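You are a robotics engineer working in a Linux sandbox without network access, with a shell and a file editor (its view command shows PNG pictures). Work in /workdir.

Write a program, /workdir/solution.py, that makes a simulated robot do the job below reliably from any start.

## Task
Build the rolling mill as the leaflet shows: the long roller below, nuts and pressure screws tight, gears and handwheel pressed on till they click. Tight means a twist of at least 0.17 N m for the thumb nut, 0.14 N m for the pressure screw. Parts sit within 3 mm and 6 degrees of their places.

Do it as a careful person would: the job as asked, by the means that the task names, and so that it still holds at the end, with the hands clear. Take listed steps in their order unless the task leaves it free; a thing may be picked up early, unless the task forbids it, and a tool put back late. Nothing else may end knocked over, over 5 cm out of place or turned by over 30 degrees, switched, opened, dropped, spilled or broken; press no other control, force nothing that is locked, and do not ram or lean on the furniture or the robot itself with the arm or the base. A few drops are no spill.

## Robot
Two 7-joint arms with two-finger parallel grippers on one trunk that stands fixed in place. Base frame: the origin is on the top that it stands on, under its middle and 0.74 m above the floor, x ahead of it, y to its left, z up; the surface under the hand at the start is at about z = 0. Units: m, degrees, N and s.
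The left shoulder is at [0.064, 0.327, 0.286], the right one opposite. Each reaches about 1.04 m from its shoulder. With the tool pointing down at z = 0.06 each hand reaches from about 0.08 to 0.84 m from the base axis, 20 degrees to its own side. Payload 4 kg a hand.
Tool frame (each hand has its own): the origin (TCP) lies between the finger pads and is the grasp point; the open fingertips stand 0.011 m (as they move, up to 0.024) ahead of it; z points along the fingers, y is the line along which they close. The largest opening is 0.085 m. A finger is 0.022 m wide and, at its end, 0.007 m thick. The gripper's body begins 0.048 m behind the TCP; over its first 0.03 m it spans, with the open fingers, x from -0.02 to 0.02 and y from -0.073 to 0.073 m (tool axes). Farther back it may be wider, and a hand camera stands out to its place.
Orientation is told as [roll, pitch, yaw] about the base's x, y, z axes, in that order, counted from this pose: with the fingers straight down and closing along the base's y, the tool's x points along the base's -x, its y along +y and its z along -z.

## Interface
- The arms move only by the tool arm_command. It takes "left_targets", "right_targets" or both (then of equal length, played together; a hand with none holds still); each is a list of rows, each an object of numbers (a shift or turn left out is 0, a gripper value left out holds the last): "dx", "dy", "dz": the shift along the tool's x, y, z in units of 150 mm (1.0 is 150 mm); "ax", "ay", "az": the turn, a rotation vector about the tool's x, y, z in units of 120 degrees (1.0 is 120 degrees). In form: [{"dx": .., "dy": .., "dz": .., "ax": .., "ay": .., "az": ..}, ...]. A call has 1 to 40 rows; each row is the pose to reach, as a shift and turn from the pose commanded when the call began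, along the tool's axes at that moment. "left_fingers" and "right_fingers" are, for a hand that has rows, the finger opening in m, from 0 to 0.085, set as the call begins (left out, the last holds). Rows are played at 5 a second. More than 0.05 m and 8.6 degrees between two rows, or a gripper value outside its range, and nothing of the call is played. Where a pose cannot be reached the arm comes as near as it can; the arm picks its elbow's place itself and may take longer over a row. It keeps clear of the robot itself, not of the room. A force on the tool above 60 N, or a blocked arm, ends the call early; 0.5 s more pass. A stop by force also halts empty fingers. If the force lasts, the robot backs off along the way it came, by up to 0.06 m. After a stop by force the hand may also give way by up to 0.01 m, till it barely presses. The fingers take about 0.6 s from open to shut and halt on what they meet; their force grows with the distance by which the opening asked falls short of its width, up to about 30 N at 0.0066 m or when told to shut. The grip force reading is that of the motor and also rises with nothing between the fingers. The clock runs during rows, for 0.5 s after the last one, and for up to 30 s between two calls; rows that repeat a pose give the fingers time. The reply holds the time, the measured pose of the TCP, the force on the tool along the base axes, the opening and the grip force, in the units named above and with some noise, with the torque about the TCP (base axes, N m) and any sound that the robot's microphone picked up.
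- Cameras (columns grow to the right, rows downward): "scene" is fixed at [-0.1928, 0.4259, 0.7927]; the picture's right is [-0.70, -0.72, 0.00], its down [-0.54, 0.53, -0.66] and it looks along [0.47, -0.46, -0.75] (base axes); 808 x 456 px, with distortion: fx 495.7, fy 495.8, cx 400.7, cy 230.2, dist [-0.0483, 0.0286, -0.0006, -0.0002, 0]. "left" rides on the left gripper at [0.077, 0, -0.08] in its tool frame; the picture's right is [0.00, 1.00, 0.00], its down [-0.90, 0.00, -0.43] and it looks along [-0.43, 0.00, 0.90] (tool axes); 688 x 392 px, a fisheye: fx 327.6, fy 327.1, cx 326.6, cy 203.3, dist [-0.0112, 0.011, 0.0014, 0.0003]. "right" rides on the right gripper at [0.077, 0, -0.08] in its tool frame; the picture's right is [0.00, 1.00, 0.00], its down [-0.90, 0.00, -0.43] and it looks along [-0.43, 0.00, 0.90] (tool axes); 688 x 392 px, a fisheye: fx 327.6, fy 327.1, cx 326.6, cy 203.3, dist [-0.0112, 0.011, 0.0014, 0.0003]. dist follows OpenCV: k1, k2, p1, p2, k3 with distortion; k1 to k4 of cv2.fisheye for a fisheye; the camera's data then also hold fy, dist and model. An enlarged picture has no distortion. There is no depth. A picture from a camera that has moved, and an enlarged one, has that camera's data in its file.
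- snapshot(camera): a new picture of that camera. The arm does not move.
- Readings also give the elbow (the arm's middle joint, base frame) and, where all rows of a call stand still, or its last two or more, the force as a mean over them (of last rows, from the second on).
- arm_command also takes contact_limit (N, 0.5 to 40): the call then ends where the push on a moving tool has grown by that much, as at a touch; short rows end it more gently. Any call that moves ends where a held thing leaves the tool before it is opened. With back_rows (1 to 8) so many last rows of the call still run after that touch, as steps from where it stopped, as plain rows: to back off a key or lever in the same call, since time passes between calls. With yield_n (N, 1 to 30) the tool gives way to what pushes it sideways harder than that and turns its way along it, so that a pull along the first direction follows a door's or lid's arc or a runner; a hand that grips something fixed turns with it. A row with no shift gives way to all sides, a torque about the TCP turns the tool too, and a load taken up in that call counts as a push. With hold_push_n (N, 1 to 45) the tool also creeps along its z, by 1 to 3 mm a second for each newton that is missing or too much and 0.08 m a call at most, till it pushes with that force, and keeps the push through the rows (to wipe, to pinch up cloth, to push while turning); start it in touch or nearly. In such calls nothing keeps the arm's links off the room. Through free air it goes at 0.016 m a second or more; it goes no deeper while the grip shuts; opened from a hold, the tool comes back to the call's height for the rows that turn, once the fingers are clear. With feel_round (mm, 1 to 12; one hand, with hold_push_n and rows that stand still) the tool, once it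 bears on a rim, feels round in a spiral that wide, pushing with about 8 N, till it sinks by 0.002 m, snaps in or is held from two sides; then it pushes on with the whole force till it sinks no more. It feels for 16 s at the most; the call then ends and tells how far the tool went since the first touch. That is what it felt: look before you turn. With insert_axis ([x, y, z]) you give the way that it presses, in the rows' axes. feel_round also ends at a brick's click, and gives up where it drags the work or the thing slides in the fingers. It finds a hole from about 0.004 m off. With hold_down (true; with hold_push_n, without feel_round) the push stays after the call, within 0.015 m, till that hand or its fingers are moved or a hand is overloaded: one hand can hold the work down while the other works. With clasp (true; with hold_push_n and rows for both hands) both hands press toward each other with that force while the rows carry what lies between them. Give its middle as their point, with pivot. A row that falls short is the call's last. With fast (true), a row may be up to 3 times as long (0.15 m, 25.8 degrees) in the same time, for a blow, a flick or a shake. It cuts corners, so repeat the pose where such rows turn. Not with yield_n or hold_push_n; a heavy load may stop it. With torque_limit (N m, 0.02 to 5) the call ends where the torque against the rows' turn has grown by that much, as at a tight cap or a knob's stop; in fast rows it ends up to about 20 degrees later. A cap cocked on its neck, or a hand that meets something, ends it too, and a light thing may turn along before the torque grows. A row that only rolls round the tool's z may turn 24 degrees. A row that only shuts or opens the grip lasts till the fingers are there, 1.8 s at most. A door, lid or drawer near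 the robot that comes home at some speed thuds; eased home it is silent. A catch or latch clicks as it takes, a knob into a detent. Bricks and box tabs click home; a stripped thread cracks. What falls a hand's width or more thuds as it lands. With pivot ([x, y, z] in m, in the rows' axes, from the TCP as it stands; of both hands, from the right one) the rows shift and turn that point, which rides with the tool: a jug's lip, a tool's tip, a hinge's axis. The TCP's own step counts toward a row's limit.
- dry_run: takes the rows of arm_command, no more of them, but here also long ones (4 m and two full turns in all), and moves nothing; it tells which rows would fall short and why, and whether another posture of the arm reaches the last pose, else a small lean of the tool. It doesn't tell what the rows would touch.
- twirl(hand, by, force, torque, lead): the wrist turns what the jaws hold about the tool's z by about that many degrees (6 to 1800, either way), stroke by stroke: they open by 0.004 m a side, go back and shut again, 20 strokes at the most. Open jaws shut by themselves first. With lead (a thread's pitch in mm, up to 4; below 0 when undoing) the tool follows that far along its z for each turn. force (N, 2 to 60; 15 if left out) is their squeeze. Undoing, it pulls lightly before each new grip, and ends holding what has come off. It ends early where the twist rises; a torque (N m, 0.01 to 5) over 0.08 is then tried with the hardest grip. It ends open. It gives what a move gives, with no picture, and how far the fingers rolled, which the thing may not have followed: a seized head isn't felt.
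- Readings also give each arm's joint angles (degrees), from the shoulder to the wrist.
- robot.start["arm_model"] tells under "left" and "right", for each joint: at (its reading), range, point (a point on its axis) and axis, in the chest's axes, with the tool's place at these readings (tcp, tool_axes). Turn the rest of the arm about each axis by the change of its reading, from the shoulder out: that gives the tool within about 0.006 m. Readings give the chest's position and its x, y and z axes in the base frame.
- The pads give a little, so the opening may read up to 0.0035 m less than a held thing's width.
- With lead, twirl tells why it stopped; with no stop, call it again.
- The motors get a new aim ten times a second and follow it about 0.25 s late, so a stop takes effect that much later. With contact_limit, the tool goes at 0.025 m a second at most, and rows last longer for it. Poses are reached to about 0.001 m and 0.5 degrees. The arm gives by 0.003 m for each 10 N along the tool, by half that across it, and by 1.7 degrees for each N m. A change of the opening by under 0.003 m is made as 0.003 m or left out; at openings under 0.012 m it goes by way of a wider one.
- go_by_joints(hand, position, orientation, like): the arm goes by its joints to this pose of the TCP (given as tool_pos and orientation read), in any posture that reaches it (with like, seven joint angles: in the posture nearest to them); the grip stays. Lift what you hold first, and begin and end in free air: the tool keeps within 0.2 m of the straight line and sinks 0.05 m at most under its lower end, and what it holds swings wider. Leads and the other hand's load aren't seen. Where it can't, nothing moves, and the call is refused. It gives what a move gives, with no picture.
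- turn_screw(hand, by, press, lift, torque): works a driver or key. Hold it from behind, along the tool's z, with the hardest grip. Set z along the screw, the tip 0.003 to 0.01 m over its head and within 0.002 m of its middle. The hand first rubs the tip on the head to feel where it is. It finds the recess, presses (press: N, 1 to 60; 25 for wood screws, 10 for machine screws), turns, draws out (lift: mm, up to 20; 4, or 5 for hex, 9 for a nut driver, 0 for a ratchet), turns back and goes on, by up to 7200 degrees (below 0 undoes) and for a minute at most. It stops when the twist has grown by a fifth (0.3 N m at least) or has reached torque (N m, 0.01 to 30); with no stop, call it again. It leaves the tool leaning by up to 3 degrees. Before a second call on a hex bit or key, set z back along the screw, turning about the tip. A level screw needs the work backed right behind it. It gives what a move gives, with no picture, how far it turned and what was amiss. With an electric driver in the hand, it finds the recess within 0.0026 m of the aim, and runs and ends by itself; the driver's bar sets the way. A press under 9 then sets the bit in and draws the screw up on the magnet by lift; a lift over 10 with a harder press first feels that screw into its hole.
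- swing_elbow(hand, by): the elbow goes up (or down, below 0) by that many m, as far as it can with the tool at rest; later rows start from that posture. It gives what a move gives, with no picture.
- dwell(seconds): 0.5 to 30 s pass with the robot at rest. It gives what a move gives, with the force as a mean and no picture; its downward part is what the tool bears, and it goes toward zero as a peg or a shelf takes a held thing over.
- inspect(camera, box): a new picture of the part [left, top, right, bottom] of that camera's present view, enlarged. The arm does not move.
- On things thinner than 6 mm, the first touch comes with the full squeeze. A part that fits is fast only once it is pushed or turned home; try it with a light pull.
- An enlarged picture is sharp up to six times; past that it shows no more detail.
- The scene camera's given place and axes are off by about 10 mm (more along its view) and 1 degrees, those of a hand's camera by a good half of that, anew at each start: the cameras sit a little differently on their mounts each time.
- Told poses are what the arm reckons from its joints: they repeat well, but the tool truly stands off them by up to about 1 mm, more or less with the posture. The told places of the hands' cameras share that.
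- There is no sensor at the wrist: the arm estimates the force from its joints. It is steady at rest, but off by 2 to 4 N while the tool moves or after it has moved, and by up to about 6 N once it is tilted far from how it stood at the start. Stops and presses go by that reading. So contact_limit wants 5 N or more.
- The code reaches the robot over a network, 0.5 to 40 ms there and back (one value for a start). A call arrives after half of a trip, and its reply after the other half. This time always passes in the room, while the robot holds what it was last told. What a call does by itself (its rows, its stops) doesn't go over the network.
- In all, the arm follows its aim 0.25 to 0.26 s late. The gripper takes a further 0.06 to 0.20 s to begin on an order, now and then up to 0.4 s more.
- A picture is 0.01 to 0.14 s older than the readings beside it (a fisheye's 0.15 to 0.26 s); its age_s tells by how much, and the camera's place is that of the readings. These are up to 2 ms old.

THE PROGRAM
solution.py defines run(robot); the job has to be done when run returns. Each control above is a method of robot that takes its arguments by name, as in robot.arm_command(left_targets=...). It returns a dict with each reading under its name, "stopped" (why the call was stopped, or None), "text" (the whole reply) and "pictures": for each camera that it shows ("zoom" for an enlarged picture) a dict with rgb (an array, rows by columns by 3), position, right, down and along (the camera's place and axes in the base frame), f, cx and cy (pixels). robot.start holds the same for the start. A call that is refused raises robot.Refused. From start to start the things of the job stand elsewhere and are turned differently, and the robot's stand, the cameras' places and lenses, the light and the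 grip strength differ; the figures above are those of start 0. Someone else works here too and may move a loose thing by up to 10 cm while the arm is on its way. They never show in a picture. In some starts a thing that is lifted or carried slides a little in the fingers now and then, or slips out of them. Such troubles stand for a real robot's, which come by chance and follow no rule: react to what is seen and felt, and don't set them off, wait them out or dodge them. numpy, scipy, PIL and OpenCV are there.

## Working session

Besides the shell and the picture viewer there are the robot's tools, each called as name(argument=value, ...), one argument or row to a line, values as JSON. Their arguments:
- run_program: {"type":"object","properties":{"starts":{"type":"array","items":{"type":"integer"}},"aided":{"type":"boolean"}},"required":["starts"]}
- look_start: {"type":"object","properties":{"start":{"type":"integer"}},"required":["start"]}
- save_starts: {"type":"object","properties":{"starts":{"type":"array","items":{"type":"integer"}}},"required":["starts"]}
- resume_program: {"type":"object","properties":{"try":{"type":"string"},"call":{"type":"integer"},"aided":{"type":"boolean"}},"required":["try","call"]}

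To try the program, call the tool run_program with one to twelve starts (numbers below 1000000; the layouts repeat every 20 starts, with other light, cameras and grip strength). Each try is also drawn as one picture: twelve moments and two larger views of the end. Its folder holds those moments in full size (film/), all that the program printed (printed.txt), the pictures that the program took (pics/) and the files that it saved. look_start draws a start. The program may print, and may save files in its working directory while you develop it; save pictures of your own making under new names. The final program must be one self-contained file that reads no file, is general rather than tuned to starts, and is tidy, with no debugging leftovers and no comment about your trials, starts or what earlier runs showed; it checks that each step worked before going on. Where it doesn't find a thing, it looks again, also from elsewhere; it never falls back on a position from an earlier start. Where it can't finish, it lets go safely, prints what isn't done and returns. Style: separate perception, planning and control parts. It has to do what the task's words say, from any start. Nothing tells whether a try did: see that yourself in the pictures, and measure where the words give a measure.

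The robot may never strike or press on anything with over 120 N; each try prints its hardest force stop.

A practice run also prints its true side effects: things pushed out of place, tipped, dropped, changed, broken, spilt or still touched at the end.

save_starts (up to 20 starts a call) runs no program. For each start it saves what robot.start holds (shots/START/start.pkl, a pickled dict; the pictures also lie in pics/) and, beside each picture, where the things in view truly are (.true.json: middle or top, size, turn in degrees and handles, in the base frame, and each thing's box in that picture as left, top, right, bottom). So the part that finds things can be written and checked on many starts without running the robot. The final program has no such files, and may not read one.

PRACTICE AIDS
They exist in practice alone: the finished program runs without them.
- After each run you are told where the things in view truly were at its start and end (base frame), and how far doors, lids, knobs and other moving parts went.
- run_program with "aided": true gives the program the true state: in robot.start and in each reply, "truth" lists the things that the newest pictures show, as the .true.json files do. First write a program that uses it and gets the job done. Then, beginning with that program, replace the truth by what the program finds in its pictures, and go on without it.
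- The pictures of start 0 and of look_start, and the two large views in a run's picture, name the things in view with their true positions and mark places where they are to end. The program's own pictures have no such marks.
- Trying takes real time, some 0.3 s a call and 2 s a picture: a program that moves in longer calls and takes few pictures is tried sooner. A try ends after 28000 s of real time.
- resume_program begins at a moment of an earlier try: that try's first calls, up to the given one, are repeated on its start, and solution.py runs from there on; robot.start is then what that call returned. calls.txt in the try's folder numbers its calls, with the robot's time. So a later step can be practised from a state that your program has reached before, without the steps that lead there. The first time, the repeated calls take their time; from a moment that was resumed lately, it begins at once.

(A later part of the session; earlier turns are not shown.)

```bash
cd /workdir && cat src/e_planning.py && cat src/f_grasping.py
```

```text
# ======================================================================================
# Planning: what the arms reach, and ways that touch nothing
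# ======================================================================================

HUB = np.array([-20.0, 0, 0])
ROUTE_MARGINS = AMPLE_ROOM, SCANT_ROOM = 14.0, 6.0


def hand_clearance(arm, tool, opening, bodies, enough):
    """How near the gripper comes to the bodies, or the arm to its surroundings."""
    trunk, *around = arm.surroundings()
    least = enough
    for skin, margin in zip(gripper_skins(round(opening)), (0, 1, 4)):
        points = apply(tool, skin)
        least = clearance(points, bodies + around, least + margin) - margin
        least = clearance(points, [trunk], least + 12) - 12
        if least < 0:
            return least
    return clearance(arm.links(arm.angles([tool])[0])[1], [trunk] + around, least + 55) - 55


def is_plumb(start, end):
    """Whether the tool only rises or sinks between the poses; it then goes straight."""
    return max(gap_between(moved(start, (end[2, 3] - start[2, 3]) * Z), end)) < 0.01


def route_options(arm, start, goal):
    """Lists of stops from the start to the goal, the lowest and most direct ones first."""
    def raised(tool, height):
        return moved(tool, max(0, height - tool[2, 3]) * Z)

    heights = [height for height in (80, 110, 145, 180, 220, 260, 320, 400)
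               if height > min(start[2, 3], goal[2, 3])]
    for by_hub, height in [(False, h) for h in [0] + heights] + [(True, h) for h in (220, 300, 380)]:
        up, over = raised(start, height), raised(goal, height)
        halfway = arm.links(arm.angles([up, over]).mean(axis=0))[0][:3, :3]
        middle = pose_of(halfway, HUB + height * Z if by_hub else (up[:3, 3] + over[:3, 3]) / 2)
        for stops in ([up, over, goal], [up, middle, over, goal])[by_hub:]:
            yield [b for a, b in zip([start] + stops, stops) if max(gap_between(a, b)) > 0.01]


def find_route(arm, start, goal, opening, bodies, load=None):
    """Stops that take the tool to the goal as low as there is room, or None. The load is a
    body in the tool's axes."""
    def room(tool, enough):
        least = hand_clearance(arm, tool, opening, bodies, enough)
        if load is None or least < 0:
            return least
        return clearance(apply(tool @ load.pose, load.shape.skin(4)), bodies + arm.surroundings(), least)

    def has_room(tool):
        wanted = min(margin, *(there - 1.5 + margin / 90 * gap_between(tool, end)[0] for end, there in ends))
        return room(tool, max(wanted, 0) + 1) >= wanted

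    def is_clear(a, b):
        tools = straight_between(a, b, 12) if is_plumb(a, b) else arm.between(a, b)
        places = np.array([tool[:3, 3] for tool in tools]) - a[:3, 3]
        strays = np.linalg.norm(np.cross(places, unit(places[-1])), axis=1).max()
        sinks = min(0, places[-1, 2]) - places[:, 2].min()
        return strays < 170 and sinks < 40 and all(map(has_room, tools[3::4] + tools[1::4] + tools[::2]))

    ends = [(end, room(end, AMPLE_ROOM + 1.5)) for end in (start, goal)]
    for margin in ROUTE_MARGINS if ends[1][1] > -1 else ():
        for stops in route_options(arm, start, goal):
            if np.isfinite(arm.strain([goal] + stops)).all() and all(map(is_clear, [start] + stops, stops)):
                return stops
    return None


def viewpoint(target, distance, sight, heading):
    """The tool's pose from which the camera sees the target past the fingers, along the sight."""
    rotation = (turn_onto(-Z, sight) @ turn(Z, heading) @ STRAIGHT_DOWN @ turn_onto(CLEAR_SIGHT, Z))[:3, :3]
    return pose_of(rotation, target - rotation @ (CAMERA_PLACE + distance * CLEAR_SIGHT))


def best_viewpoint(arm, start, target, distance, sight, opening, bodies):
    """An easy pose near the start from which to see the target about along the sight, or None.
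    There is room there to open the fingers wide."""
    sights = [sight] + [apply(turn_onto(-Z, sight), slanted(heading, slant))
                        for slant in (12, 25) for heading in range(0, 360, 60)]
    tools = np.array([viewpoint(target, distance, some, heading)
                      for some in sights for heading in range(0, 360, 30)])
    strains = arm.strain(tools)
    costs = (np.where(strains < 2.5, strains, np.inf)
             + np.abs(arm.angles(tools) - arm.angles([start])).max(axis=1) / 90
             + np.array([angle_between(tool[:3, :3] @ CLEAR_SIGHT, sight) for tool in tools]) / 5)
    screens = [body for body in bodies + arm.surroundings() if body.distance(target) > 8]
    for tool in tools[np.argsort(costs)[:np.isfinite(costs).sum()]]:
        if not any(body.hides(target[None], apply(tool, CAMERA_PLACE))[0] for body in screens):
            if all(hand_clearance(arm, tool, width, bodies, AMPLE_ROOM) >= AMPLE_ROOM
                   for width in (opening, WIDE_OPEN)):
                return tool
    return None


# ======================================================================================
# Planning: how to take a part so that it can be put where it goes
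# ======================================================================================

FINGER_ROOM = 7.5
STEEPEST_LEAN = 62.0
CLEARANCES = (0.8, -0.3)
HOVER = 55.0
ASTRIDE_SHAFT = 14.0


@dataclass(frozen=True, eq=False)
class Grip:
    """The tool's pose in the axes of a part that is so wide between the pads."""
    pose: np.ndarray
    width: float
    cost: float = 0.0

    @property
    def is_axial(self):
        return angle_between(self.pose[:3, 2], -Z) < 4 and np.linalg.norm(self.pose[:2, 3]) < 1.5


def grips_by(pinch, shape):
    """The grips of that family; those cost less in which the pads cover more of the part."""
    tip, square, skin = fingertip(pinch.width), np.roll(pinch.across, 1), shape.skin(1.5)
    faces = skin[np.abs(np.abs(skin @ pinch.across) - pinch.width / 2) < 0.8]
    options = []
    for angle, side, bite, sidestep in itertools.product(range(0, 360, 15), BOTH, pinch.bites, pinch.sidesteps):
        along, across = apply(turn(pinch.across, angle), square), side * pinch.across
        pose = pose_of(np.c_[np.cross(across, along), across, along], pinch.middle) @ shift(sidestep, 0, bite - tip)
        fingers, knuckles, _ = (part.distance(apply(inverse(pose), skin)).min()
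                                for part in gripper_parts(round(pinch.width)))
        if fingers > -0.6 and knuckles > 2:
            x, _, z = apply(inverse(pose), faces).T
            options.append((pose, np.sum((np.abs(x) < 11.1) & (z < tip)), pinch.cost + abs(sidestep) / 10))
    most = max(covered for _, covered, _ in options)
    return [Grip(pose, pinch.width, cost + 4 * (1 - covered / most))
            for pose, covered, cost in options if covered > 0.3 * most]


@lru_cache(maxsize=None)
def grips_of(kind):
    return [grip for pinch in kind.pinches for grip in grips_by(pinch, kind.shape)]


@dataclass(frozen=True, eq=False)
class Stance:
    """A grip on a part that is in its seat, or so far out of it as the drop says."""
    seat: Seat
    pose: np.ndarray
    drop: float
    grip: Grip
    cost: float

    @property
    def tool(self):
        return self.seat.out(self.pose, self.drop) @ self.grip.pose


def drawn_off(tool, step):
    """The tool, shifted as nearly by the step as it can be without its open fingers brushing
    what is between them."""
    return moved(tool, np.linalg.norm(step) * unit(step - (step @ tool[:3, 1]) * tool[:3, 1]))


def room_at(arm, seat, tool, drop, width, bodies, margin):
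    """The least room that the hand has on its way in and out, empty and loaded; it isn't sought
    below the margin."""
    least = 3.0
    for distance in np.arange(0, seat.clear - drop + 7, 7):
        empty, loaded = drawn_off(tool, distance * np.array(seat.way)), seat.out(tool, distance)
        alike = distance > 20 and gap_between(empty, loaded)[0] < 1
        for pose, opening in [(empty, width + FINGER_ROOM), (loaded, width)][:2 - alike]:
            least = hand_clearance(arm, pose, opening, bodies, least)
            if least < margin:
                return least
    return least if np.isfinite(arm.strain([empty, seat.out(loaded, 15)])).all() else -np.inf


class Stances:
    """The ways in which an arm can hold a part in one of some seats, clear of the bodies by the
    margin. They are checked closely only when asked for."""

    def __init__(self, arm, seats, bodies, margin):
        self.arm, self.grips, self.bodies, self.margin = arm, grips_of(seats[0].kind), bodies, margin
        self.options = [(seat, seat.pose @ symmetry, drop) for seat in seats
                        for symmetry in seat.kind.symmetries for drop in seat.drops]
        poses = np.array([seat.out(pose, drop) for seat, pose, drop in self.options])
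        self.tools = tools = poses[None] @ np.array([grip.pose for grip in self.grips])[:, None]
        lean, tip_over = np.degrees(np.arccos(np.clip(-tools[..., 2, 2], -1, 1))), np.abs(tools[..., 2, 1])
        axial, widths = np.array([(grip.is_axial, grip.width) for grip in self.grips]).T[..., None]
        usable = (lean < STEEPEST_LEAN) & (tip_over < 0.7) & ((axial > 0) | (seats[0].torque == 0))
        self.costs = np.full(lean.shape, np.inf)
        for width in np.unique(widths):
            some = usable & (widths == width)
            if some.any():
                self.costs[some] = self.rough_costs(tools[some], width)
        self.costs += (lean / 30) ** 2 + 3 * tip_over + np.array([drop for _, _, drop in self.options]) / 4

    def rough_costs(self, tools, width):
        """The arm's strain, or infinity where a corner of the gripper is plainly in something."""
        fingers, knuckles, _ = gripper_parts(round(width + FINGER_ROOM))
        corners = np.concatenate([fingers.corners[fingers.corners[:, 2] > 0], knuckles.corners[-20:]])
        points = corners @ tools[:, :3, :3].transpose(0, 2, 1) + tools[:, None, :3, 3]
        least = distances(points.reshape(-1, 3), self.bodies + [TABLE], 1).reshape(len(tools), -1).min(axis=1)
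        return np.where(least >= self.margin, self.arm.strain(tools), np.inf)

    def shun(self, tools):
        """Makes the stances dearer in which the tool stands much like one of these."""
        for tool in tools:
            self.costs += 3 * (np.sum((self.tools - tool)[..., :3, :] ** 2 / (0.1, 0.1, 0.1, 400), axis=(2, 3)) < 1)

    def best(self, index, limit):
        """The cheapest stance with that grip, if there is one below the limit."""
        grip, best = self.grips[index], None
        for k in np.argsort(self.costs[index])[:20]:
            if self.costs[index, k] >= limit:
                break
            seat, pose, drop = self.options[k]
            least = room_at(self.arm, seat, self.tools[index, k], drop, grip.width, self.bodies, self.margin)
            cost = self.costs[index, k] + 3 - least
            if least >= self.margin and cost < limit:
                best, limit = Stance(seat, pose, drop, grip, cost), cost
        return best


@dataclass(frozen=True, eq=False)
class Transfer:
    arm: Arm
    part: Body
    taking: Stance
    putting: Stance

    @property
    def cost(self):
        return self.taking.grip.cost + self.taking.cost + self.putting.cost

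    @property
    def is_in_place(self):
        """Whether the part is in its guide already and only has to be fastened."""
        return self.taking.seat is self.putting.seat

    def has_route(self, bodies):
        grip = self.taking.grip
        start, goal = (end.seat.out(end.pose, end.seat.clear) @ grip.pose for end in (self.taking, self.putting))
        return find_route(self.arm, start, goal, grip.width, bodies, self.part.at(inverse(grip.pose))) is not None


def free_spots(near, radius, bodies, surroundings, count=2):
    """Level places with much room around and above them, not far from the given one."""
    spots = np.array([(x, y, 0.0) for x in range(-260, 81, 20) for y in range(-300, 301, 20)])
    spots[:, 2] = ground_under(spots)
    ring = np.array([apply(turn(Z, angle), (radius + 8) * X) for angle in range(0, 360, 45)])
    spots = spots[np.all(ground_under(spots[:, None] + ring) == spots[:, 2:], axis=1)]
    room = np.minimum(distances(spots + 10 * Z, [body for body in bodies if body is not BOARD], 200) - radius,
                      distances(spots + 150 * Z, surroundings, 200) - 90)
    costs = np.where(room > 12, np.linalg.norm(spots - near, axis=1) / 10 - np.minimum(room, 55), np.inf)
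    chosen = []
    for k in np.argsort(costs)[:np.isfinite(costs).sum()]:
        if len(chosen) < count and all(np.linalg.norm(spots[k] - spot) > 70 for spot in chosen):
            chosen.append(spots[k])
    return chosen


def turn_needed(kind, up, goal):
    """How far a part that has this direction of its own on top must be tipped to fit the goal."""
    return min(angle_between(symmetry[:3, :3] @ up, goal[2, :3]) for symmetry in kind.symmetries)


def can_be_tipped(arm, pose, goal, bodies):
    """Whether the hand has room to lean over a part from the side that is to come on top."""
    x, y, z = pose[:3, :3] @ goal[2, :3]
    leaning = shift(*pose[:3, 3] + 35 * Z) @ turn(Z, np.degrees(np.arctan2(y, x))) @ turn(Y, 45)
    tools = [leaning @ turn(Z, spin) @ STRAIGHT_DOWN for spin in (0, 180)]
    return abs(z) > 0.9 or any(arm.strain([tool])[0] < 1 and hand_clearance(arm, tool, 40, bodies, 10) >= 10
                               for tool in tools)


def resting_seats(arm, part, goal, bodies):
    """Groups of seats in which to put the part down; those come first in which it lies most as
    the goal pose has it."""
    kind = part.kind
    cups = [cup for cup in CUPS if clearance(apply(cup.pose, 25 * Z)[None], bodies + [part], 5) >= 5]
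    if kind is SCREW and cups:
        yield [Seat("cup", kind, moved(cup.pose, 29 * Z), 32, 16.8, (1, 5)) for cup in cups]
    spots = free_spots(part.place, kind.shape.radius, bodies, arm.surroundings())
    for rest in sorted(kind.rests[:1] if kind is SCREW else kind.rests, key=lambda up: turn_needed(kind, up, goal)):
        height = -np.min(kind.shape.corners @ rest)
        yaws = [0] if kind.is_round and abs(rest[2]) == 1 else range(0, 360, 45)
        poses = [shift(*spot + height * Z) @ turn(Z, yaw) @ turn_onto(rest, Z) for spot in spots for yaw in yaws]
        yield [Seat("free place", kind, pose, 40, drops=(1, 4)) for pose in poses if can_be_tipped(arm, pose, goal, bodies)]


class Planner:
    """Chooses the next transfer. The arms come with what it costs to call on each; the shunned
    poses of the tool have led to trouble before."""

    def __init__(self, scene, arms, shunned, margin):
        self.scene, self.arms, self.shunned, self.margin = scene, arms, shunned, margin

    def best_transfer(self, arm, part, seats, limit):
        """The cheapest way below the limit for the arm to bring the part to one of the seats."""
        lying = Seat("old place", part.kind, part.kind.spun_upright(part.pose), HOVER, 10)
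        origins = [seat for seat in seats if seat.catch and seat.guides(part)] or [lying]
        taking, putting = (Stances(arm, some, self.scene.bodies(but=part), self.margin) for some in (origins, seats))
        for stances in (taking, putting):
            stances.shun(self.shunned)
        grip_costs, least_putting = np.array([grip.cost for grip in taking.grips]), putting.costs.min(axis=1)
        bounds, best = grip_costs + least_putting + taking.costs.min(axis=1), None
        for k in np.argsort(bounds):
            if bounds[k] >= limit:
                break
            take = taking.best(k, limit - grip_costs[k] - least_putting[k])
            put = take and putting.best(k, limit - grip_costs[k] - take.cost)
            if put:
                best = Transfer(arm, part, take, put)
                limit = best.cost
        return best

    def cheapest(self, choices):
        best, limit = None, np.inf
        for part, arm, seats in choices:
            transfer = seats and self.best_transfer(arm, part, seats, limit - self.arms[arm])
            if transfer:
                best, limit = transfer, transfer.cost + self.arms[arm]
        return best

    def put_downs(self, part, goal, ranks):
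        groups = zip(*(resting_seats(arm, part, goal, self.scene.bodies(but=part)) for arm in self.arms))
        for seats in itertools.islice(groups, *ranks):
            yield self.cheapest(zip(itertools.repeat(part), self.arms, seats))

    def in_the_way(self, seat):
        """The loose parts that lie in the seat or on the way into it."""
        path = np.concatenate([apply(seat.out(seat.pose, distance), seat.kind.shape.skin(4))
                               for distance in np.arange(0, seat.clear, 4)])
        return [part for part in self.scene.loose if clearance(path, [part], 0) < 0]

    def transfers(self, seat):
        """What would help to fill the seat, the best first: to bring a part there, to put a part
        down better, or to take away what hems it in."""
        parts = self.in_the_way(seat)[:1] or sorted(
            (part for part in self.scene.loose if part.kind is seat.kind),
            key=lambda part: turn_needed(seat.kind, part.pose[2, :3], seat.pose))
        yield self.cheapest(itertools.product([part for part in parts if part.kind is seat.kind],
                                              self.arms, [[seat]]))
        for ranks, part in itertools.product(((0, 1), (1, 3)), parts):
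            yield from self.put_downs(part, seat.pose if part.kind is seat.kind else part.pose, ranks)
            gaps = {other: other.distance(part.place) for other in self.scene.loose if other is not part}
            for other in sorted((other for other in gaps if gaps[other] < 45), key=gaps.get):
                yield from self.put_downs(other, other.pose, ranks)


def pushing_pose(arm, seat, bodies):
    """The tool's pose in which the fingertips, astride the shaft, bear on the seated part."""
    face = seat.out(seat.pose, seat.kind.shape.high[2])[:3, 3]
    tools = [shift(*face) @ turn(X, lean) @ turn(Z, side * 90) @ STRAIGHT_DOWN
             @ shift(side * 11, 0, -fingertip(ASTRIDE_SHAFT)) for lean in (20, 30, 40) for side in BOTH]
    return min(tools, key=lambda tool: arm.strain([tool, seat.out(tool, seat.clear)]).sum()
               - hand_clearance(arm, tool, ASTRIDE_SHAFT, bodies, 5))


def next_transfer(scene, arms, shunned, seat):
    """The next transfer for the seat, with room to spare if it can be had; or None."""
    for margin in CLEARANCES:
        for transfer in Planner(scene, arms, shunned, margin).transfers(seat):
            if transfer and transfer.has_route(scene.bodies(but=transfer.part)):
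                return transfer
    return None
```

```bash
cd /workdir && cat src/g_control.py && cat src/h_job.py
```

```text
# ======================================================================================
# Control: one hand
# ======================================================================================

TOUCH, TUG = 6.0, 13.0
GIVE_PER_NEWTON = 0.7


class Trouble(Exception):
    """A step did not go as planned."""


class Mishap(Trouble):
    """A part has slipped or has been moved; the plan is not to blame."""


class Refusal(Trouble):
    """The robot would not take a call."""


class Link:
    """The robot, its newest readings, and the number of clicks that it has heard."""

    def __init__(self, robot):
        self.robot, self.readings, self.clicks = robot, dict(robot.start), 0

    def call(self, control, **arguments):
        try:
            reply = getattr(self.robot, control)(**arguments)
        except self.robot.Refused as refusal:
            raise Refusal(f"{control} was refused: {refusal}") from refusal
        self.readings.update(reply)
        self.clicks += bool(re.search(r"heard:.*(click|snap)", reply["text"]))
        return reply

    def stopped_by(self, reason):
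        return reason in (self.readings["stopped"] or "")


class Hand:
    """Moves one hand in the bench's axes and takes its pictures."""

    def __init__(self, link, side):
        self.link, self.side, self.arm = link, side, Arm(link.robot.start, side)
        self.lens = link.robot.start["pictures"][side]
        self.camera = inverse(self.told_pose) @ camera_pose(self.lens)
        self.commanded, self.grip_width = self.told_pose, WIDE_OPEN

    def reading(self, name):
        return np.asarray(self.link.readings[f"{self.side}_{name}"], float)

    @property
    def told_pose(self):
        rotation = Rotation.from_euler("xyz", self.reading("orientation"), degrees=True).as_matrix()
        return pose_of(rotation @ STRAIGHT_DOWN[:3, :3], 1000 * self.reading("tool_pos"))

    @property
    def pose(self):
        return self.arm.told_axes(self.told_pose) @ self.told_pose

    @property
    def opening(self):
        return 1000 * float(self.reading("opening"))

    @property
    def is_holding(self):
        return abs(self.opening - self.grip_width + 1) < 3.5

    def as_told(self, pose):
        return inverse(self.arm.told_axes(inverse(self.arm.base) @ pose)) @ pose

    def move(self, control, goal, **arguments):
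        """Makes a call that moves this hand, and tells whether it got to the goal. That is a told
        pose, or None if the robot feels its own way."""
        stopped = self.link.call(control, **arguments)["stopped"]
        leeway = 2 + GIVE_PER_NEWTON * np.linalg.norm(self.reading("ft_force"))
        arrived = goal is not None and not stopped and max(gap_between(self.told_pose, goal)) < leeway
        self.commanded = goal if arrived else self.told_pose
        if self.link.stopped_by("left the tool"):
            raise Mishap("the part has slipped from the fingers")
        return arrived

    def command(self, poses, **options):
        """Plays told poses as the rows of one call."""
        steps = [inverse(self.commanded) @ pose for pose in poses]
        numbers = [np.r_[step[:3, 3] / 150, rotation_vector(step[:3, :3]) / 120].tolist() for step in steps]
        rows = [dict(zip(("dx", "dy", "dz", "ax", "ay", "az"), row)) for row in numbers]
        return self.move("arm_command", None if "hold_push_n" in options else poses[-1],
                         **{f"{self.side}_targets": rows}, **options)

    def follow(self, poses, **options):
        """Goes through the poses; false if it was stopped on the way or fell short."""
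        batches = (poses[k:k + 24] for k in range(0, len(poses), 24))
        return all(self.command([self.as_told(pose) for pose in batch], **options) for batch in batches)

    def slide(self, goal, step=25, **options):
        """Goes straight to the goal, by rows no longer than step; false if it was stopped."""
        start = self.arm.told_axes(self.commanded) @ self.commanded
        return self.follow(straight_between(start, goal, step), **options)

    def ease(self, goal, step, force=TOUCH):
        """Goes gently towards the goal; gives how far short of it the tool has met that force."""
        for _ in range(4):
            before = self.pose
            went_through = self.slide(goal, step, contact_limit=force)
            short = gap_between(self.pose, goal)[0]
            if (went_through and short < 2.5) or gap_between(before, self.pose)[0] < 2:
                break
            step = min(step, 1.5)
        return short

    def push_till_click(self, direction, most):
        """Pushes that way ever harder, with no more than that force, and then lets up."""
        start, clicks, at_rest = self.pose, self.link.clicks, self.reading("ft_force")
        for depth in np.arange(2, 6 + GIVE_PER_NEWTON * most, 2.0):
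            self.slide(moved(start, depth * direction), 1)
            if self.link.clicks > clicks or np.linalg.norm(self.reading("ft_force") - at_rest) > most:
                break
        self.slide(moved(start, (self.pose - start)[:3, 3] @ direction * direction), 4)

    def feel_for_hole(self, direction):
        axis = (direction @ self.pose[:3, :3]).tolist()
        self.command([self.commanded] * 5, hold_push_n=8, insert_axis=axis, feel_round=3)

    def twirl(self, torque, lead):
        """Screws what is between the fingers on for a while; tells whether it took the torque."""
        self.move("twirl", None, hand=self.side, by=720, force=25, torque=torque, lead=lead)
        if self.opening < self.grip_width / 2:
            raise Mishap("the fingers have shut on nothing")
        return self.link.stopped_by("rose to the torque")

    def set_opening(self, opening):
        self.command([self.commanded] * 4, **{f"{self.side}_fingers": min(opening, WIDE_OPEN) / 1000})

    def open_for(self, width):
        self.grip_width = width
        self.set_opening(width + FINGER_ROOM)

    def grip(self):
        """Shuts on what the fingers were opened for; tells whether it is there."""
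        self.set_opening(self.grip_width - 9)
        return self.is_holding

    def release(self):
        if self.opening < self.grip_width + FINGER_ROOM - 2:
            self.open_for(self.grip_width)

    def go_by_joints(self, goal):
        """Goes to the goal with all joints turning evenly."""
        told = self.as_told(goal)
        orientation = Rotation.from_matrix(told[:3, :3] @ STRAIGHT_DOWN[:3, :3]).as_euler("xyz", degrees=True)
        try:
            self.move("go_by_joints", told, hand=self.side, position=(told[:3, 3] / 1000).tolist(),
                      orientation=orientation.tolist(), like=(self.arm.angles([goal])[0] * self.arm.signs).tolist())
        except Refusal:
            self.follow(self.arm.between(self.pose, goal))

    def route_to(self, goal, bodies, load=None):
        return find_route(self.arm, self.pose, goal, self.opening, bodies, load)

    def take_route(self, route):
        if route is None:
            raise Trouble(f"the {self.side} arm has no free way")
        for last, stop in zip([self.pose] + route, route):
            go_to = self.slide if is_plumb(last, stop) else self.go_by_joints
            go_to(stop)
            if max(gap_between(self.pose, stop)) > 5:
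                raise Trouble(f"the {self.side} arm was stopped on its way")

    def travel(self, goal, bodies, load=None):
        self.take_route(self.route_to(goal, bodies, load))

    def pixel_of(self, point):
        """Where the point lies in the camera's plain fisheye picture."""
        x, y, z = apply(inverse(self.pose @ self.camera @ self.arm.mount), point)
        angle = np.arctan2(np.hypot(x, y), z)
        bent = angle * np.polyval([*self.lens["dist"][::-1], 1], angle ** 2)
        return np.array([self.lens["cx"], self.lens["cy"]]) + self.lens["f"] * bent * unit(np.array([x, y]))

    def look(self, point, radius):
        """A view of what lies within the radius of the point, once the hand has come to rest."""
        self.command([self.commanded])
        distance = np.linalg.norm(point - apply(self.pose, CAMERA_PLACE))
        size = np.array(self.lens["rgb"].shape[1::-1])
        half = np.clip(self.lens["f"] * np.arctan(radius / distance), 45, 260)
        middle = np.clip(self.pixel_of(point), 20, size - 20)
        box = np.r_[np.maximum(middle - half, 0), np.minimum(middle + half, size)]
        picture = self.link.call("inspect", camera=self.side, box=box.astype(int).tolist())["pictures"]["zoom"]
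        return View(picture, self.arm, self.told_pose, self.opening)


# ======================================================================================
# Control: looking at the bench
# ======================================================================================

BENCH_GUESSES = ((300, 0, 0), (330, 100, 0), (330, -100, 0))
BENCH_MATCH = 0.45


class Crew:
    """Both hands, of which one works at a time, and what they have seen of the bench."""

    def __init__(self, robot):
        link = Link(robot)
        self.hands = self.left, self.right = Hand(link, "left"), Hand(link, "right")
        self.hand, self.scene = self.left, Scene()

    def park(self):
        self.hand.travel(self.hand.arm.parked(), self.scene.bodies())

    def call_on(self, hand):
        """Makes room for this hand to work."""
        if hand is not self.hand:
            self.park()
            self.hand = hand

    def look_at(self, target, radius, tool):
        """The views, one or none, that the working hand gets of the target from that pose."""
        route = None if tool is None else self.hand.route_to(tool, self.scene.bodies())
        if route is None:
            return []
        self.hand.take_route(route)
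        return [self.hand.look(target, radius)]

    def look_along(self, sight, target, distance, radius, near=None):
        hand = self.hand
        near = hand.pose if near is None else near
        tool = best_viewpoint(hand.arm, near, target, distance, sight, hand.opening, self.scene.bodies())
        return self.look_at(target, radius, tool)

    def look_around(self, target, distance, radius, first_heading=0):
        return [view for heading in first_heading + np.array([0, 120, 240])
                for view in self.look_along(slanted(heading, 22), target, distance, radius)]

    def find_bench(self):
        """Finds the board roughly, from high above."""
        for hand in (self.right, self.left):
            hand.go_by_joints(hand.arm.parked())
        for guess in np.array(BENCH_GUESSES, float):
            self.left.go_by_joints(viewpoint(guess, 500, -Z, 0))
            bench, score = find_bench(self.left.look(guess, 520))
            if score > BENCH_MATCH:
                self.left.arm.base = self.right.arm.base = inverse(bench)
                return
        raise Trouble("the board with the mill's frame is not to be seen")

    def calibrate(self):
        """Fits the working arm and its camera to views of the mill's frame."""
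        arm, middle, views = self.hand.arm, POST_TOP / 2 * Z, []
        headings = np.repeat((0, 90, 180, 270), 2) * arm.side
        for extra in (0, 30):
            for heading, distance, slant in zip(headings, (250, 300, 240, 330) * 2, (5, 35, 35, 0, 0, 25, 35, 0)):
                tool = viewpoint(middle, distance + extra, slanted(heading, slant), heading)
                room = hand_clearance(arm, tool, self.hand.opening, self.scene.bodies(), AMPLE_ROOM)
                if arm.strain([tool])[0] < 4 and room >= AMPLE_ROOM:
                    views += self.look_at(middle, 105, tool)
            if calibrate(arm, views) >= 4:
                return
        raise Trouble(f"the {self.hand.side} camera does not find the mill's frame")

    def sweep(self, slant=22):
        """Views of the working hand's half of the table, each place from two sides."""
        side = self.hand.arm.side
        tiles = [np.array([x, side * y, 15.0]) for x, y in ((15, 105), (15, 315), (-165, 315), (-165, 105))]
        return [view for heading, order in ((-90 * side, tiles), (90 * side, tiles[::-1])) for tile in order
                for view in self.look_along(slanted(heading, slant), tile, 330, 150)]

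    def take_in(self, views):
        if views:
            self.scene.update(views, self.hand.arm.surroundings()[:1] + ROOM)

    def get_ready(self):
        self.find_bench()
        views = []
        for hand in self.hands:
            self.call_on(hand)
            self.calibrate()
            views += self.sweep()
        self.scene.loose = parts_in_holders()
        self.take_in(views)

    def search_near(self, kind, point):
        """Looks for a part that was last known to be at that point, or above it."""
        for distance, radius, heading in ((330, 150, 0), (240, 100, 60)):
            if self.scene.missing[kind]:
                self.take_in(self.look_around(np.r_[point[:2], 20], distance, radius, heading))

    def search_everywhere(self, seat, slant):
        """Looks the whole table over; the parts that would fit the seat are sought afresh."""
        views = []
        for hand in sorted(self.hands, key=lambda hand: hand is not self.hand):
            self.call_on(hand)
            views += self.sweep(slant)
        self.scene.forget_parts_for(seat)
        self.take_in(views)

    def inspect(self, part):
        """The part as it is seen from two sides, or from five if it is not right where it was
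        put; None if it is nowhere near."""
        radius, others = part.shape.radius + 20, self.scene.bodies()
        x, y, _ = part.place - apply(self.hand.pose, CAMERA_PLACE)
        heading = np.degrees(np.arctan2(y, x))
        views = [self.hand.look(part.place, radius)]
        views += self.look_along(slanted(heading + 150, 25), part.place, 230, radius)
        seen = followed(part, views, others)
        if seen is None or max(gap_between(seen.pose, part.pose) / np.array([2.5, 5])) > 1:
            seen = followed(part, views + self.look_around(part.place, 230, radius, heading + 90), others)
        return seen


# ======================================================================================
# Control: bringing one part to its place
# ======================================================================================

TORQUE_RESERVE, TWIRLS = 1.5, 7
FIRST_PUSH, HARDEST_PUSH = 30, 40


class Errand:
    """Carries out one transfer. The load is the part in the tool's axes while it is held; the
    way out is the pose to which the hand withdraws before it goes anywhere else."""

    def __init__(self, crew, transfer):
        self.crew, self.scene, self.transfer = crew, crew.scene, transfer
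        self.hand = next(hand for hand in crew.hands if hand.arm is transfer.arm)
        self.name, self.left_behind = transfer.part.kind.name, transfer.part
        self.load = self.way_out = None
        self.mill, self.is_fast = np.eye(4), False

    def carry_out(self):
        self.crew.call_on(self.hand)
        stance = self.transfer.putting
        if self.transfer.is_in_place:
            self.scene.loose.remove(self.transfer.part)
        else:
            self.pick_up(self.look_closely())
            self.put(stance)
        if stance.seat.lead:
            self.screw_tight(stance)
        elif stance.seat.catch and not self.is_fast:
            self.push_home(stance.seat)

    def look_closely(self):
        """Brings the open hand over the part; gives the part as it lies now."""
        hand, taking = self.hand, self.transfer.taking
        part = self.transfer.part.at(taking.pose)
        above, radius = drawn_off(taking.tool, HOVER * Z), part.shape.radius + 25
        sight = unit(part.place - apply(above, CAMERA_PLACE))
        views = self.crew.look_along(unit(sight * (-0.3, -0.3, 1)), part.place, 190, radius, above)
        hand.open_for(taking.grip.width)
        hand.travel(above, self.scene.bodies())
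        views.append(hand.look(part.place, radius))
        self.scene.loose.remove(self.transfer.part)
        seen = followed(part, views, self.scene.bodies())
        if seen is None or gap_between(seen.pose, part.pose)[1] > 12:
            raise Mishap(f"the {self.name} does not lie as it did")
        return seen

    def pick_up(self, part):
        hand, grip = self.hand, self.transfer.taking.grip
        tool, self.way_out = part.pose @ grip.pose, hand.pose
        hand.ease(drawn_off(tool, 22 * Z), 5)
        if hand.ease(tool, 2.5) > 2:
            raise Trouble(f"the fingers met something at the {self.name}")
        if not hand.grip():
            raise Trouble(f"the {self.name} is not between the fingers")
        x, _, z = apply(inverse(hand.pose), part.place) - inverse(grip.pose)[:3, 3]
        self.load = part.at(shift(x, 0, z) @ inverse(grip.pose))
        self.way_out = moved(tool, HOVER * Z)
        self.back_out()

    def back_out(self):
        """Draws the hand straight out, and then unwinds it if it has been twirling."""
        hand, way_out = self.hand, self.way_out
        if way_out is None:
            return
        if hand.ease(pose_of(hand.pose[:3, :3], way_out[:3, 3]), 5, TUG) > 5:
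            raise Trouble(f"the {hand.side} hand does not come free")
        self.way_out = None
        if gap_between(hand.pose, way_out)[1] > 20:
            hand.go_by_joints(way_out)

    def aim(self, stance):
        """Looks at load and mill together; gives the tool's pose that would seat the load."""
        hand, load = self.hand, self.load
        view = hand.look(apply(hand.pose, load.place), load.shape.radius + 40)
        if not hand.is_holding:
            raise Mishap(f"the {self.name} is no longer between the fingers")
        seen, share = seen_in_hand(load, view, self.scene.bodies())
        if share > CONFIRMED:
            self.load = load = load.at(load.kind.nearest_alike(seen.pose, inverse(stance.grip.pose)))
        self.mill = mill_shift(view, self.scene.mounted + [load.at(view.tool @ load.pose)])
        return self.mill @ stance.pose @ inverse(load.pose)

    def feed(self, seat, seated, rest):
        """Feeds the load into its guide till it has only the rest to go, feeling around where
        it catches. Gives the seated pose as that has shown it to be."""
        hand, way = self.hand, np.array(seat.way, float)
        for tries_left in (2, 1, 0):
            if hand.ease(seat.out(seated, rest), 1.25) < 2:
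                return seated
            if tries_left:
                hand.feel_for_hole(-way)
                offset = hand.pose[:3, 3] - seated[:3, 3]
                seated = moved(seated, offset - (offset @ way) * way)
        raise Trouble(f"the {self.name} does not go into its place")

    def put(self, stance):
        hand, seat, clicks_before = self.hand, stance.seat, self.hand.link.clicks
        gate = seat.out(stance.pose @ inverse(self.load.pose), seat.clear)
        hand.travel(gate, self.scene.bodies(), self.load)
        seated = self.aim(stance)
        self.way_out = seat.out(seated, seat.clear + 10)
        if seat.entry:
            hand.ease(seat.out(seated, seat.entry + 5), 4)
            seated = self.feed(seat, self.aim(stance), stance.drop + seat.catch)
        else:
            hand.ease(seat.out(seated, stance.drop), 2.5)
        self.way_out = seat.out(seated, seat.clear + 10)
        if seat.lead:
            hand.slide(seat.out(seated, seat.catch - 2), 0.5, contact_limit=TOUCH)
        elif seat.catch:
            with reported_trouble():
                hand.push_till_click(-np.array(seat.way), FIRST_PUSH)
            self.is_fast = hand.link.clicks > clicks_before
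        self.let_go()

    def come_before(self, seat, tool):
        """Brings the empty hand to where it can go straight in to that pose at the seat."""
        self.hand.travel(seat.out(tool, seat.clear), self.scene.bodies() + [self.left_behind])
        self.way_out = self.hand.pose

    def screw_tight(self, stance):
        """Twirls the part that sits on its thread; the hand is set over it anew for each go."""
        hand, seat, tool = self.hand, stance.seat, self.mill @ stance.tool
        if self.way_out is None:
            hand.open_for(stance.grip.width)
            self.come_before(seat, tool)
        self.left_behind = seat.kind.at(seat.out(stance.pose, seat.catch / 2))
        self.way_out = seat.out(tool, seat.clear + 30)
        for _ in range(TWIRLS):
            hand.ease(seat.kind.nearest_alike(seat.out(tool, 2), hand.pose), 2)
            self.is_fast = hand.twirl(TORQUE_RESERVE * seat.torque, seat.lead)
            if self.is_fast:
                return
        raise Trouble(f"the {self.name} does not get tight")

    def push_home(self, seat):
        """Pushes the part along its shaft with the fingertips, which bear more than a grip does."""
        hand, clicks_before = self.hand, self.hand.link.clicks
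        pushing = pushing_pose(hand.arm, seat, self.scene.bodies())
        self.back_out()
        hand.open_for(ASTRIDE_SHAFT - FINGER_ROOM)
        self.come_before(seat, pushing)
        hand.ease(seat.out(pushing, seat.catch), 2)
        hand.push_till_click(-np.array(seat.way), HARDEST_PUSH)
        self.left_behind, self.is_fast = seat.kind.at(seat.pose), hand.link.clicks > clicks_before
        if not self.is_fast:
            raise Trouble(f"the {self.name} does not click")

    def let_go(self):
        if self.load:
            self.left_behind, self.load = self.load.at(self.hand.pose @ self.load.pose), None
        if self.way_out is not None:
            self.hand.release()
            place = drawn_off(self.hand.pose, (self.way_out - self.hand.pose)[:3, 3])[:3, 3]
            self.way_out = pose_of(self.way_out[:3, :3], place)

    def put_back(self):
        self.back_out()
        self.put(self.transfer.taking)

    def lower_till_touch(self):
        if self.way_out is None:
            self.way_out = self.hand.pose
        self.hand.ease(moved(self.hand.pose, -self.hand.pose[2, 3] * Z), 3)

    def withdraw(self):
        """Gets the hand empty and free. What it still holds goes back where it came from, or
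        else is set down below."""
        for way in (self.put_back, self.lower_till_touch):
            if self.load and self.hand.is_holding:
                with reported_trouble():
                    way()
        with reported_trouble():
            self.let_go()
            self.back_out()


# ======================================================================================
# Control: the job
# ======================================================================================

ATTEMPTS, ATTEMPTS_PER_SEARCH = 19, 5
MISHAPS_BY_CHANCE = 3


@contextmanager
def reported_trouble():
    try:
        yield
    except Trouble as trouble:
        print(f"Trouble: {trouble}.")


def plan_for(crew, seat, shunned):
    """The next transfer for the seat; if there is none, the whole table is looked over anew."""
    for slant in (None, 22, 8, 32):
        if slant:
            crew.search_everywhere(seat, slant)
        arms = {hand.arm: 0 if hand is crew.hand else 0.5 for hand in crew.hands}
        transfer = next_transfer(crew.scene, arms, shunned, seat)
        if transfer:
            return transfer
    raise Trouble(f"no {seat.kind.name} is found that a hand could bring")


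def find_again(crew, errand, went_well):
    """The errand's part, if it is seen in or near the seat that it was meant for. A part that
    lies elsewhere goes into the scene."""
    seat, last = errand.transfer.putting.seat, errand.left_behind
    seated = last.at(errand.transfer.putting.pose)
    if went_well or errand.is_fast or seat.guides(last):
        seen = crew.inspect(last if seat.catch and not errand.is_fast else seated)
        if seen:
            return seen
    crew.search_near(last.kind, last.place)
    fell_on_seat = crew.scene.missing[last.kind] and np.linalg.norm((last.place - seated.place)[:2]) < 20
    return crew.inspect(seated) if fell_on_seat else None


def take_stock(crew, errand, seat, went_well):
    """Finds out where the errand has left its part; tells whether that is the seat. A part
    that has clicked home needs no look."""
    seated = errand.transfer.part.at(errand.transfer.putting.pose)
    seen = seated if errand.is_fast and not seat.lead else find_again(crew, errand, went_well)
    if seen and errand.transfer.putting.seat is seat and seat.holds(seen) and (errand.is_fast or not seat.catch):
        crew.scene.mounted.append(seated)
        return True
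    crew.scene.add(filter(None, [seen]))
    return False


def fill(crew, seat):
    shunned, troubles = [], []
    for attempt in range(1, ATTEMPTS + 1):
        errand, went_well = Errand(crew, plan_for(crew, seat, shunned)), True
        try:
            errand.carry_out()
        except Trouble as trouble:
            print(f"Trouble: {trouble}.")
            troubles.append(trouble)
            went_well = False
            if not isinstance(trouble, Mishap) or len(troubles) > MISHAPS_BY_CHANCE:
                shunned += [errand.transfer.taking.tool, errand.transfer.putting.tool]
        errand.withdraw()
        with reported_trouble():
            if take_stock(crew, errand, seat, went_well):
                return
            if attempt % ATTEMPTS_PER_SEARCH == 0:
                crew.search_everywhere(seat, 15)
    raise Trouble(f"the {seat.name} could not be mounted")


def run(robot):
    crew = Crew(robot)
    with reported_trouble():
        crew.get_ready()
        for seat in SEATS:
            fill(crew, seat)
    with reported_trouble():
        crew.park()
    not_done = [seat.name for seat in SEATS[len(crew.scene.mounted):]]
    print(f"Not done: {', '.join(not_done)}." if not_done else "The rolling mill is built.")
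```

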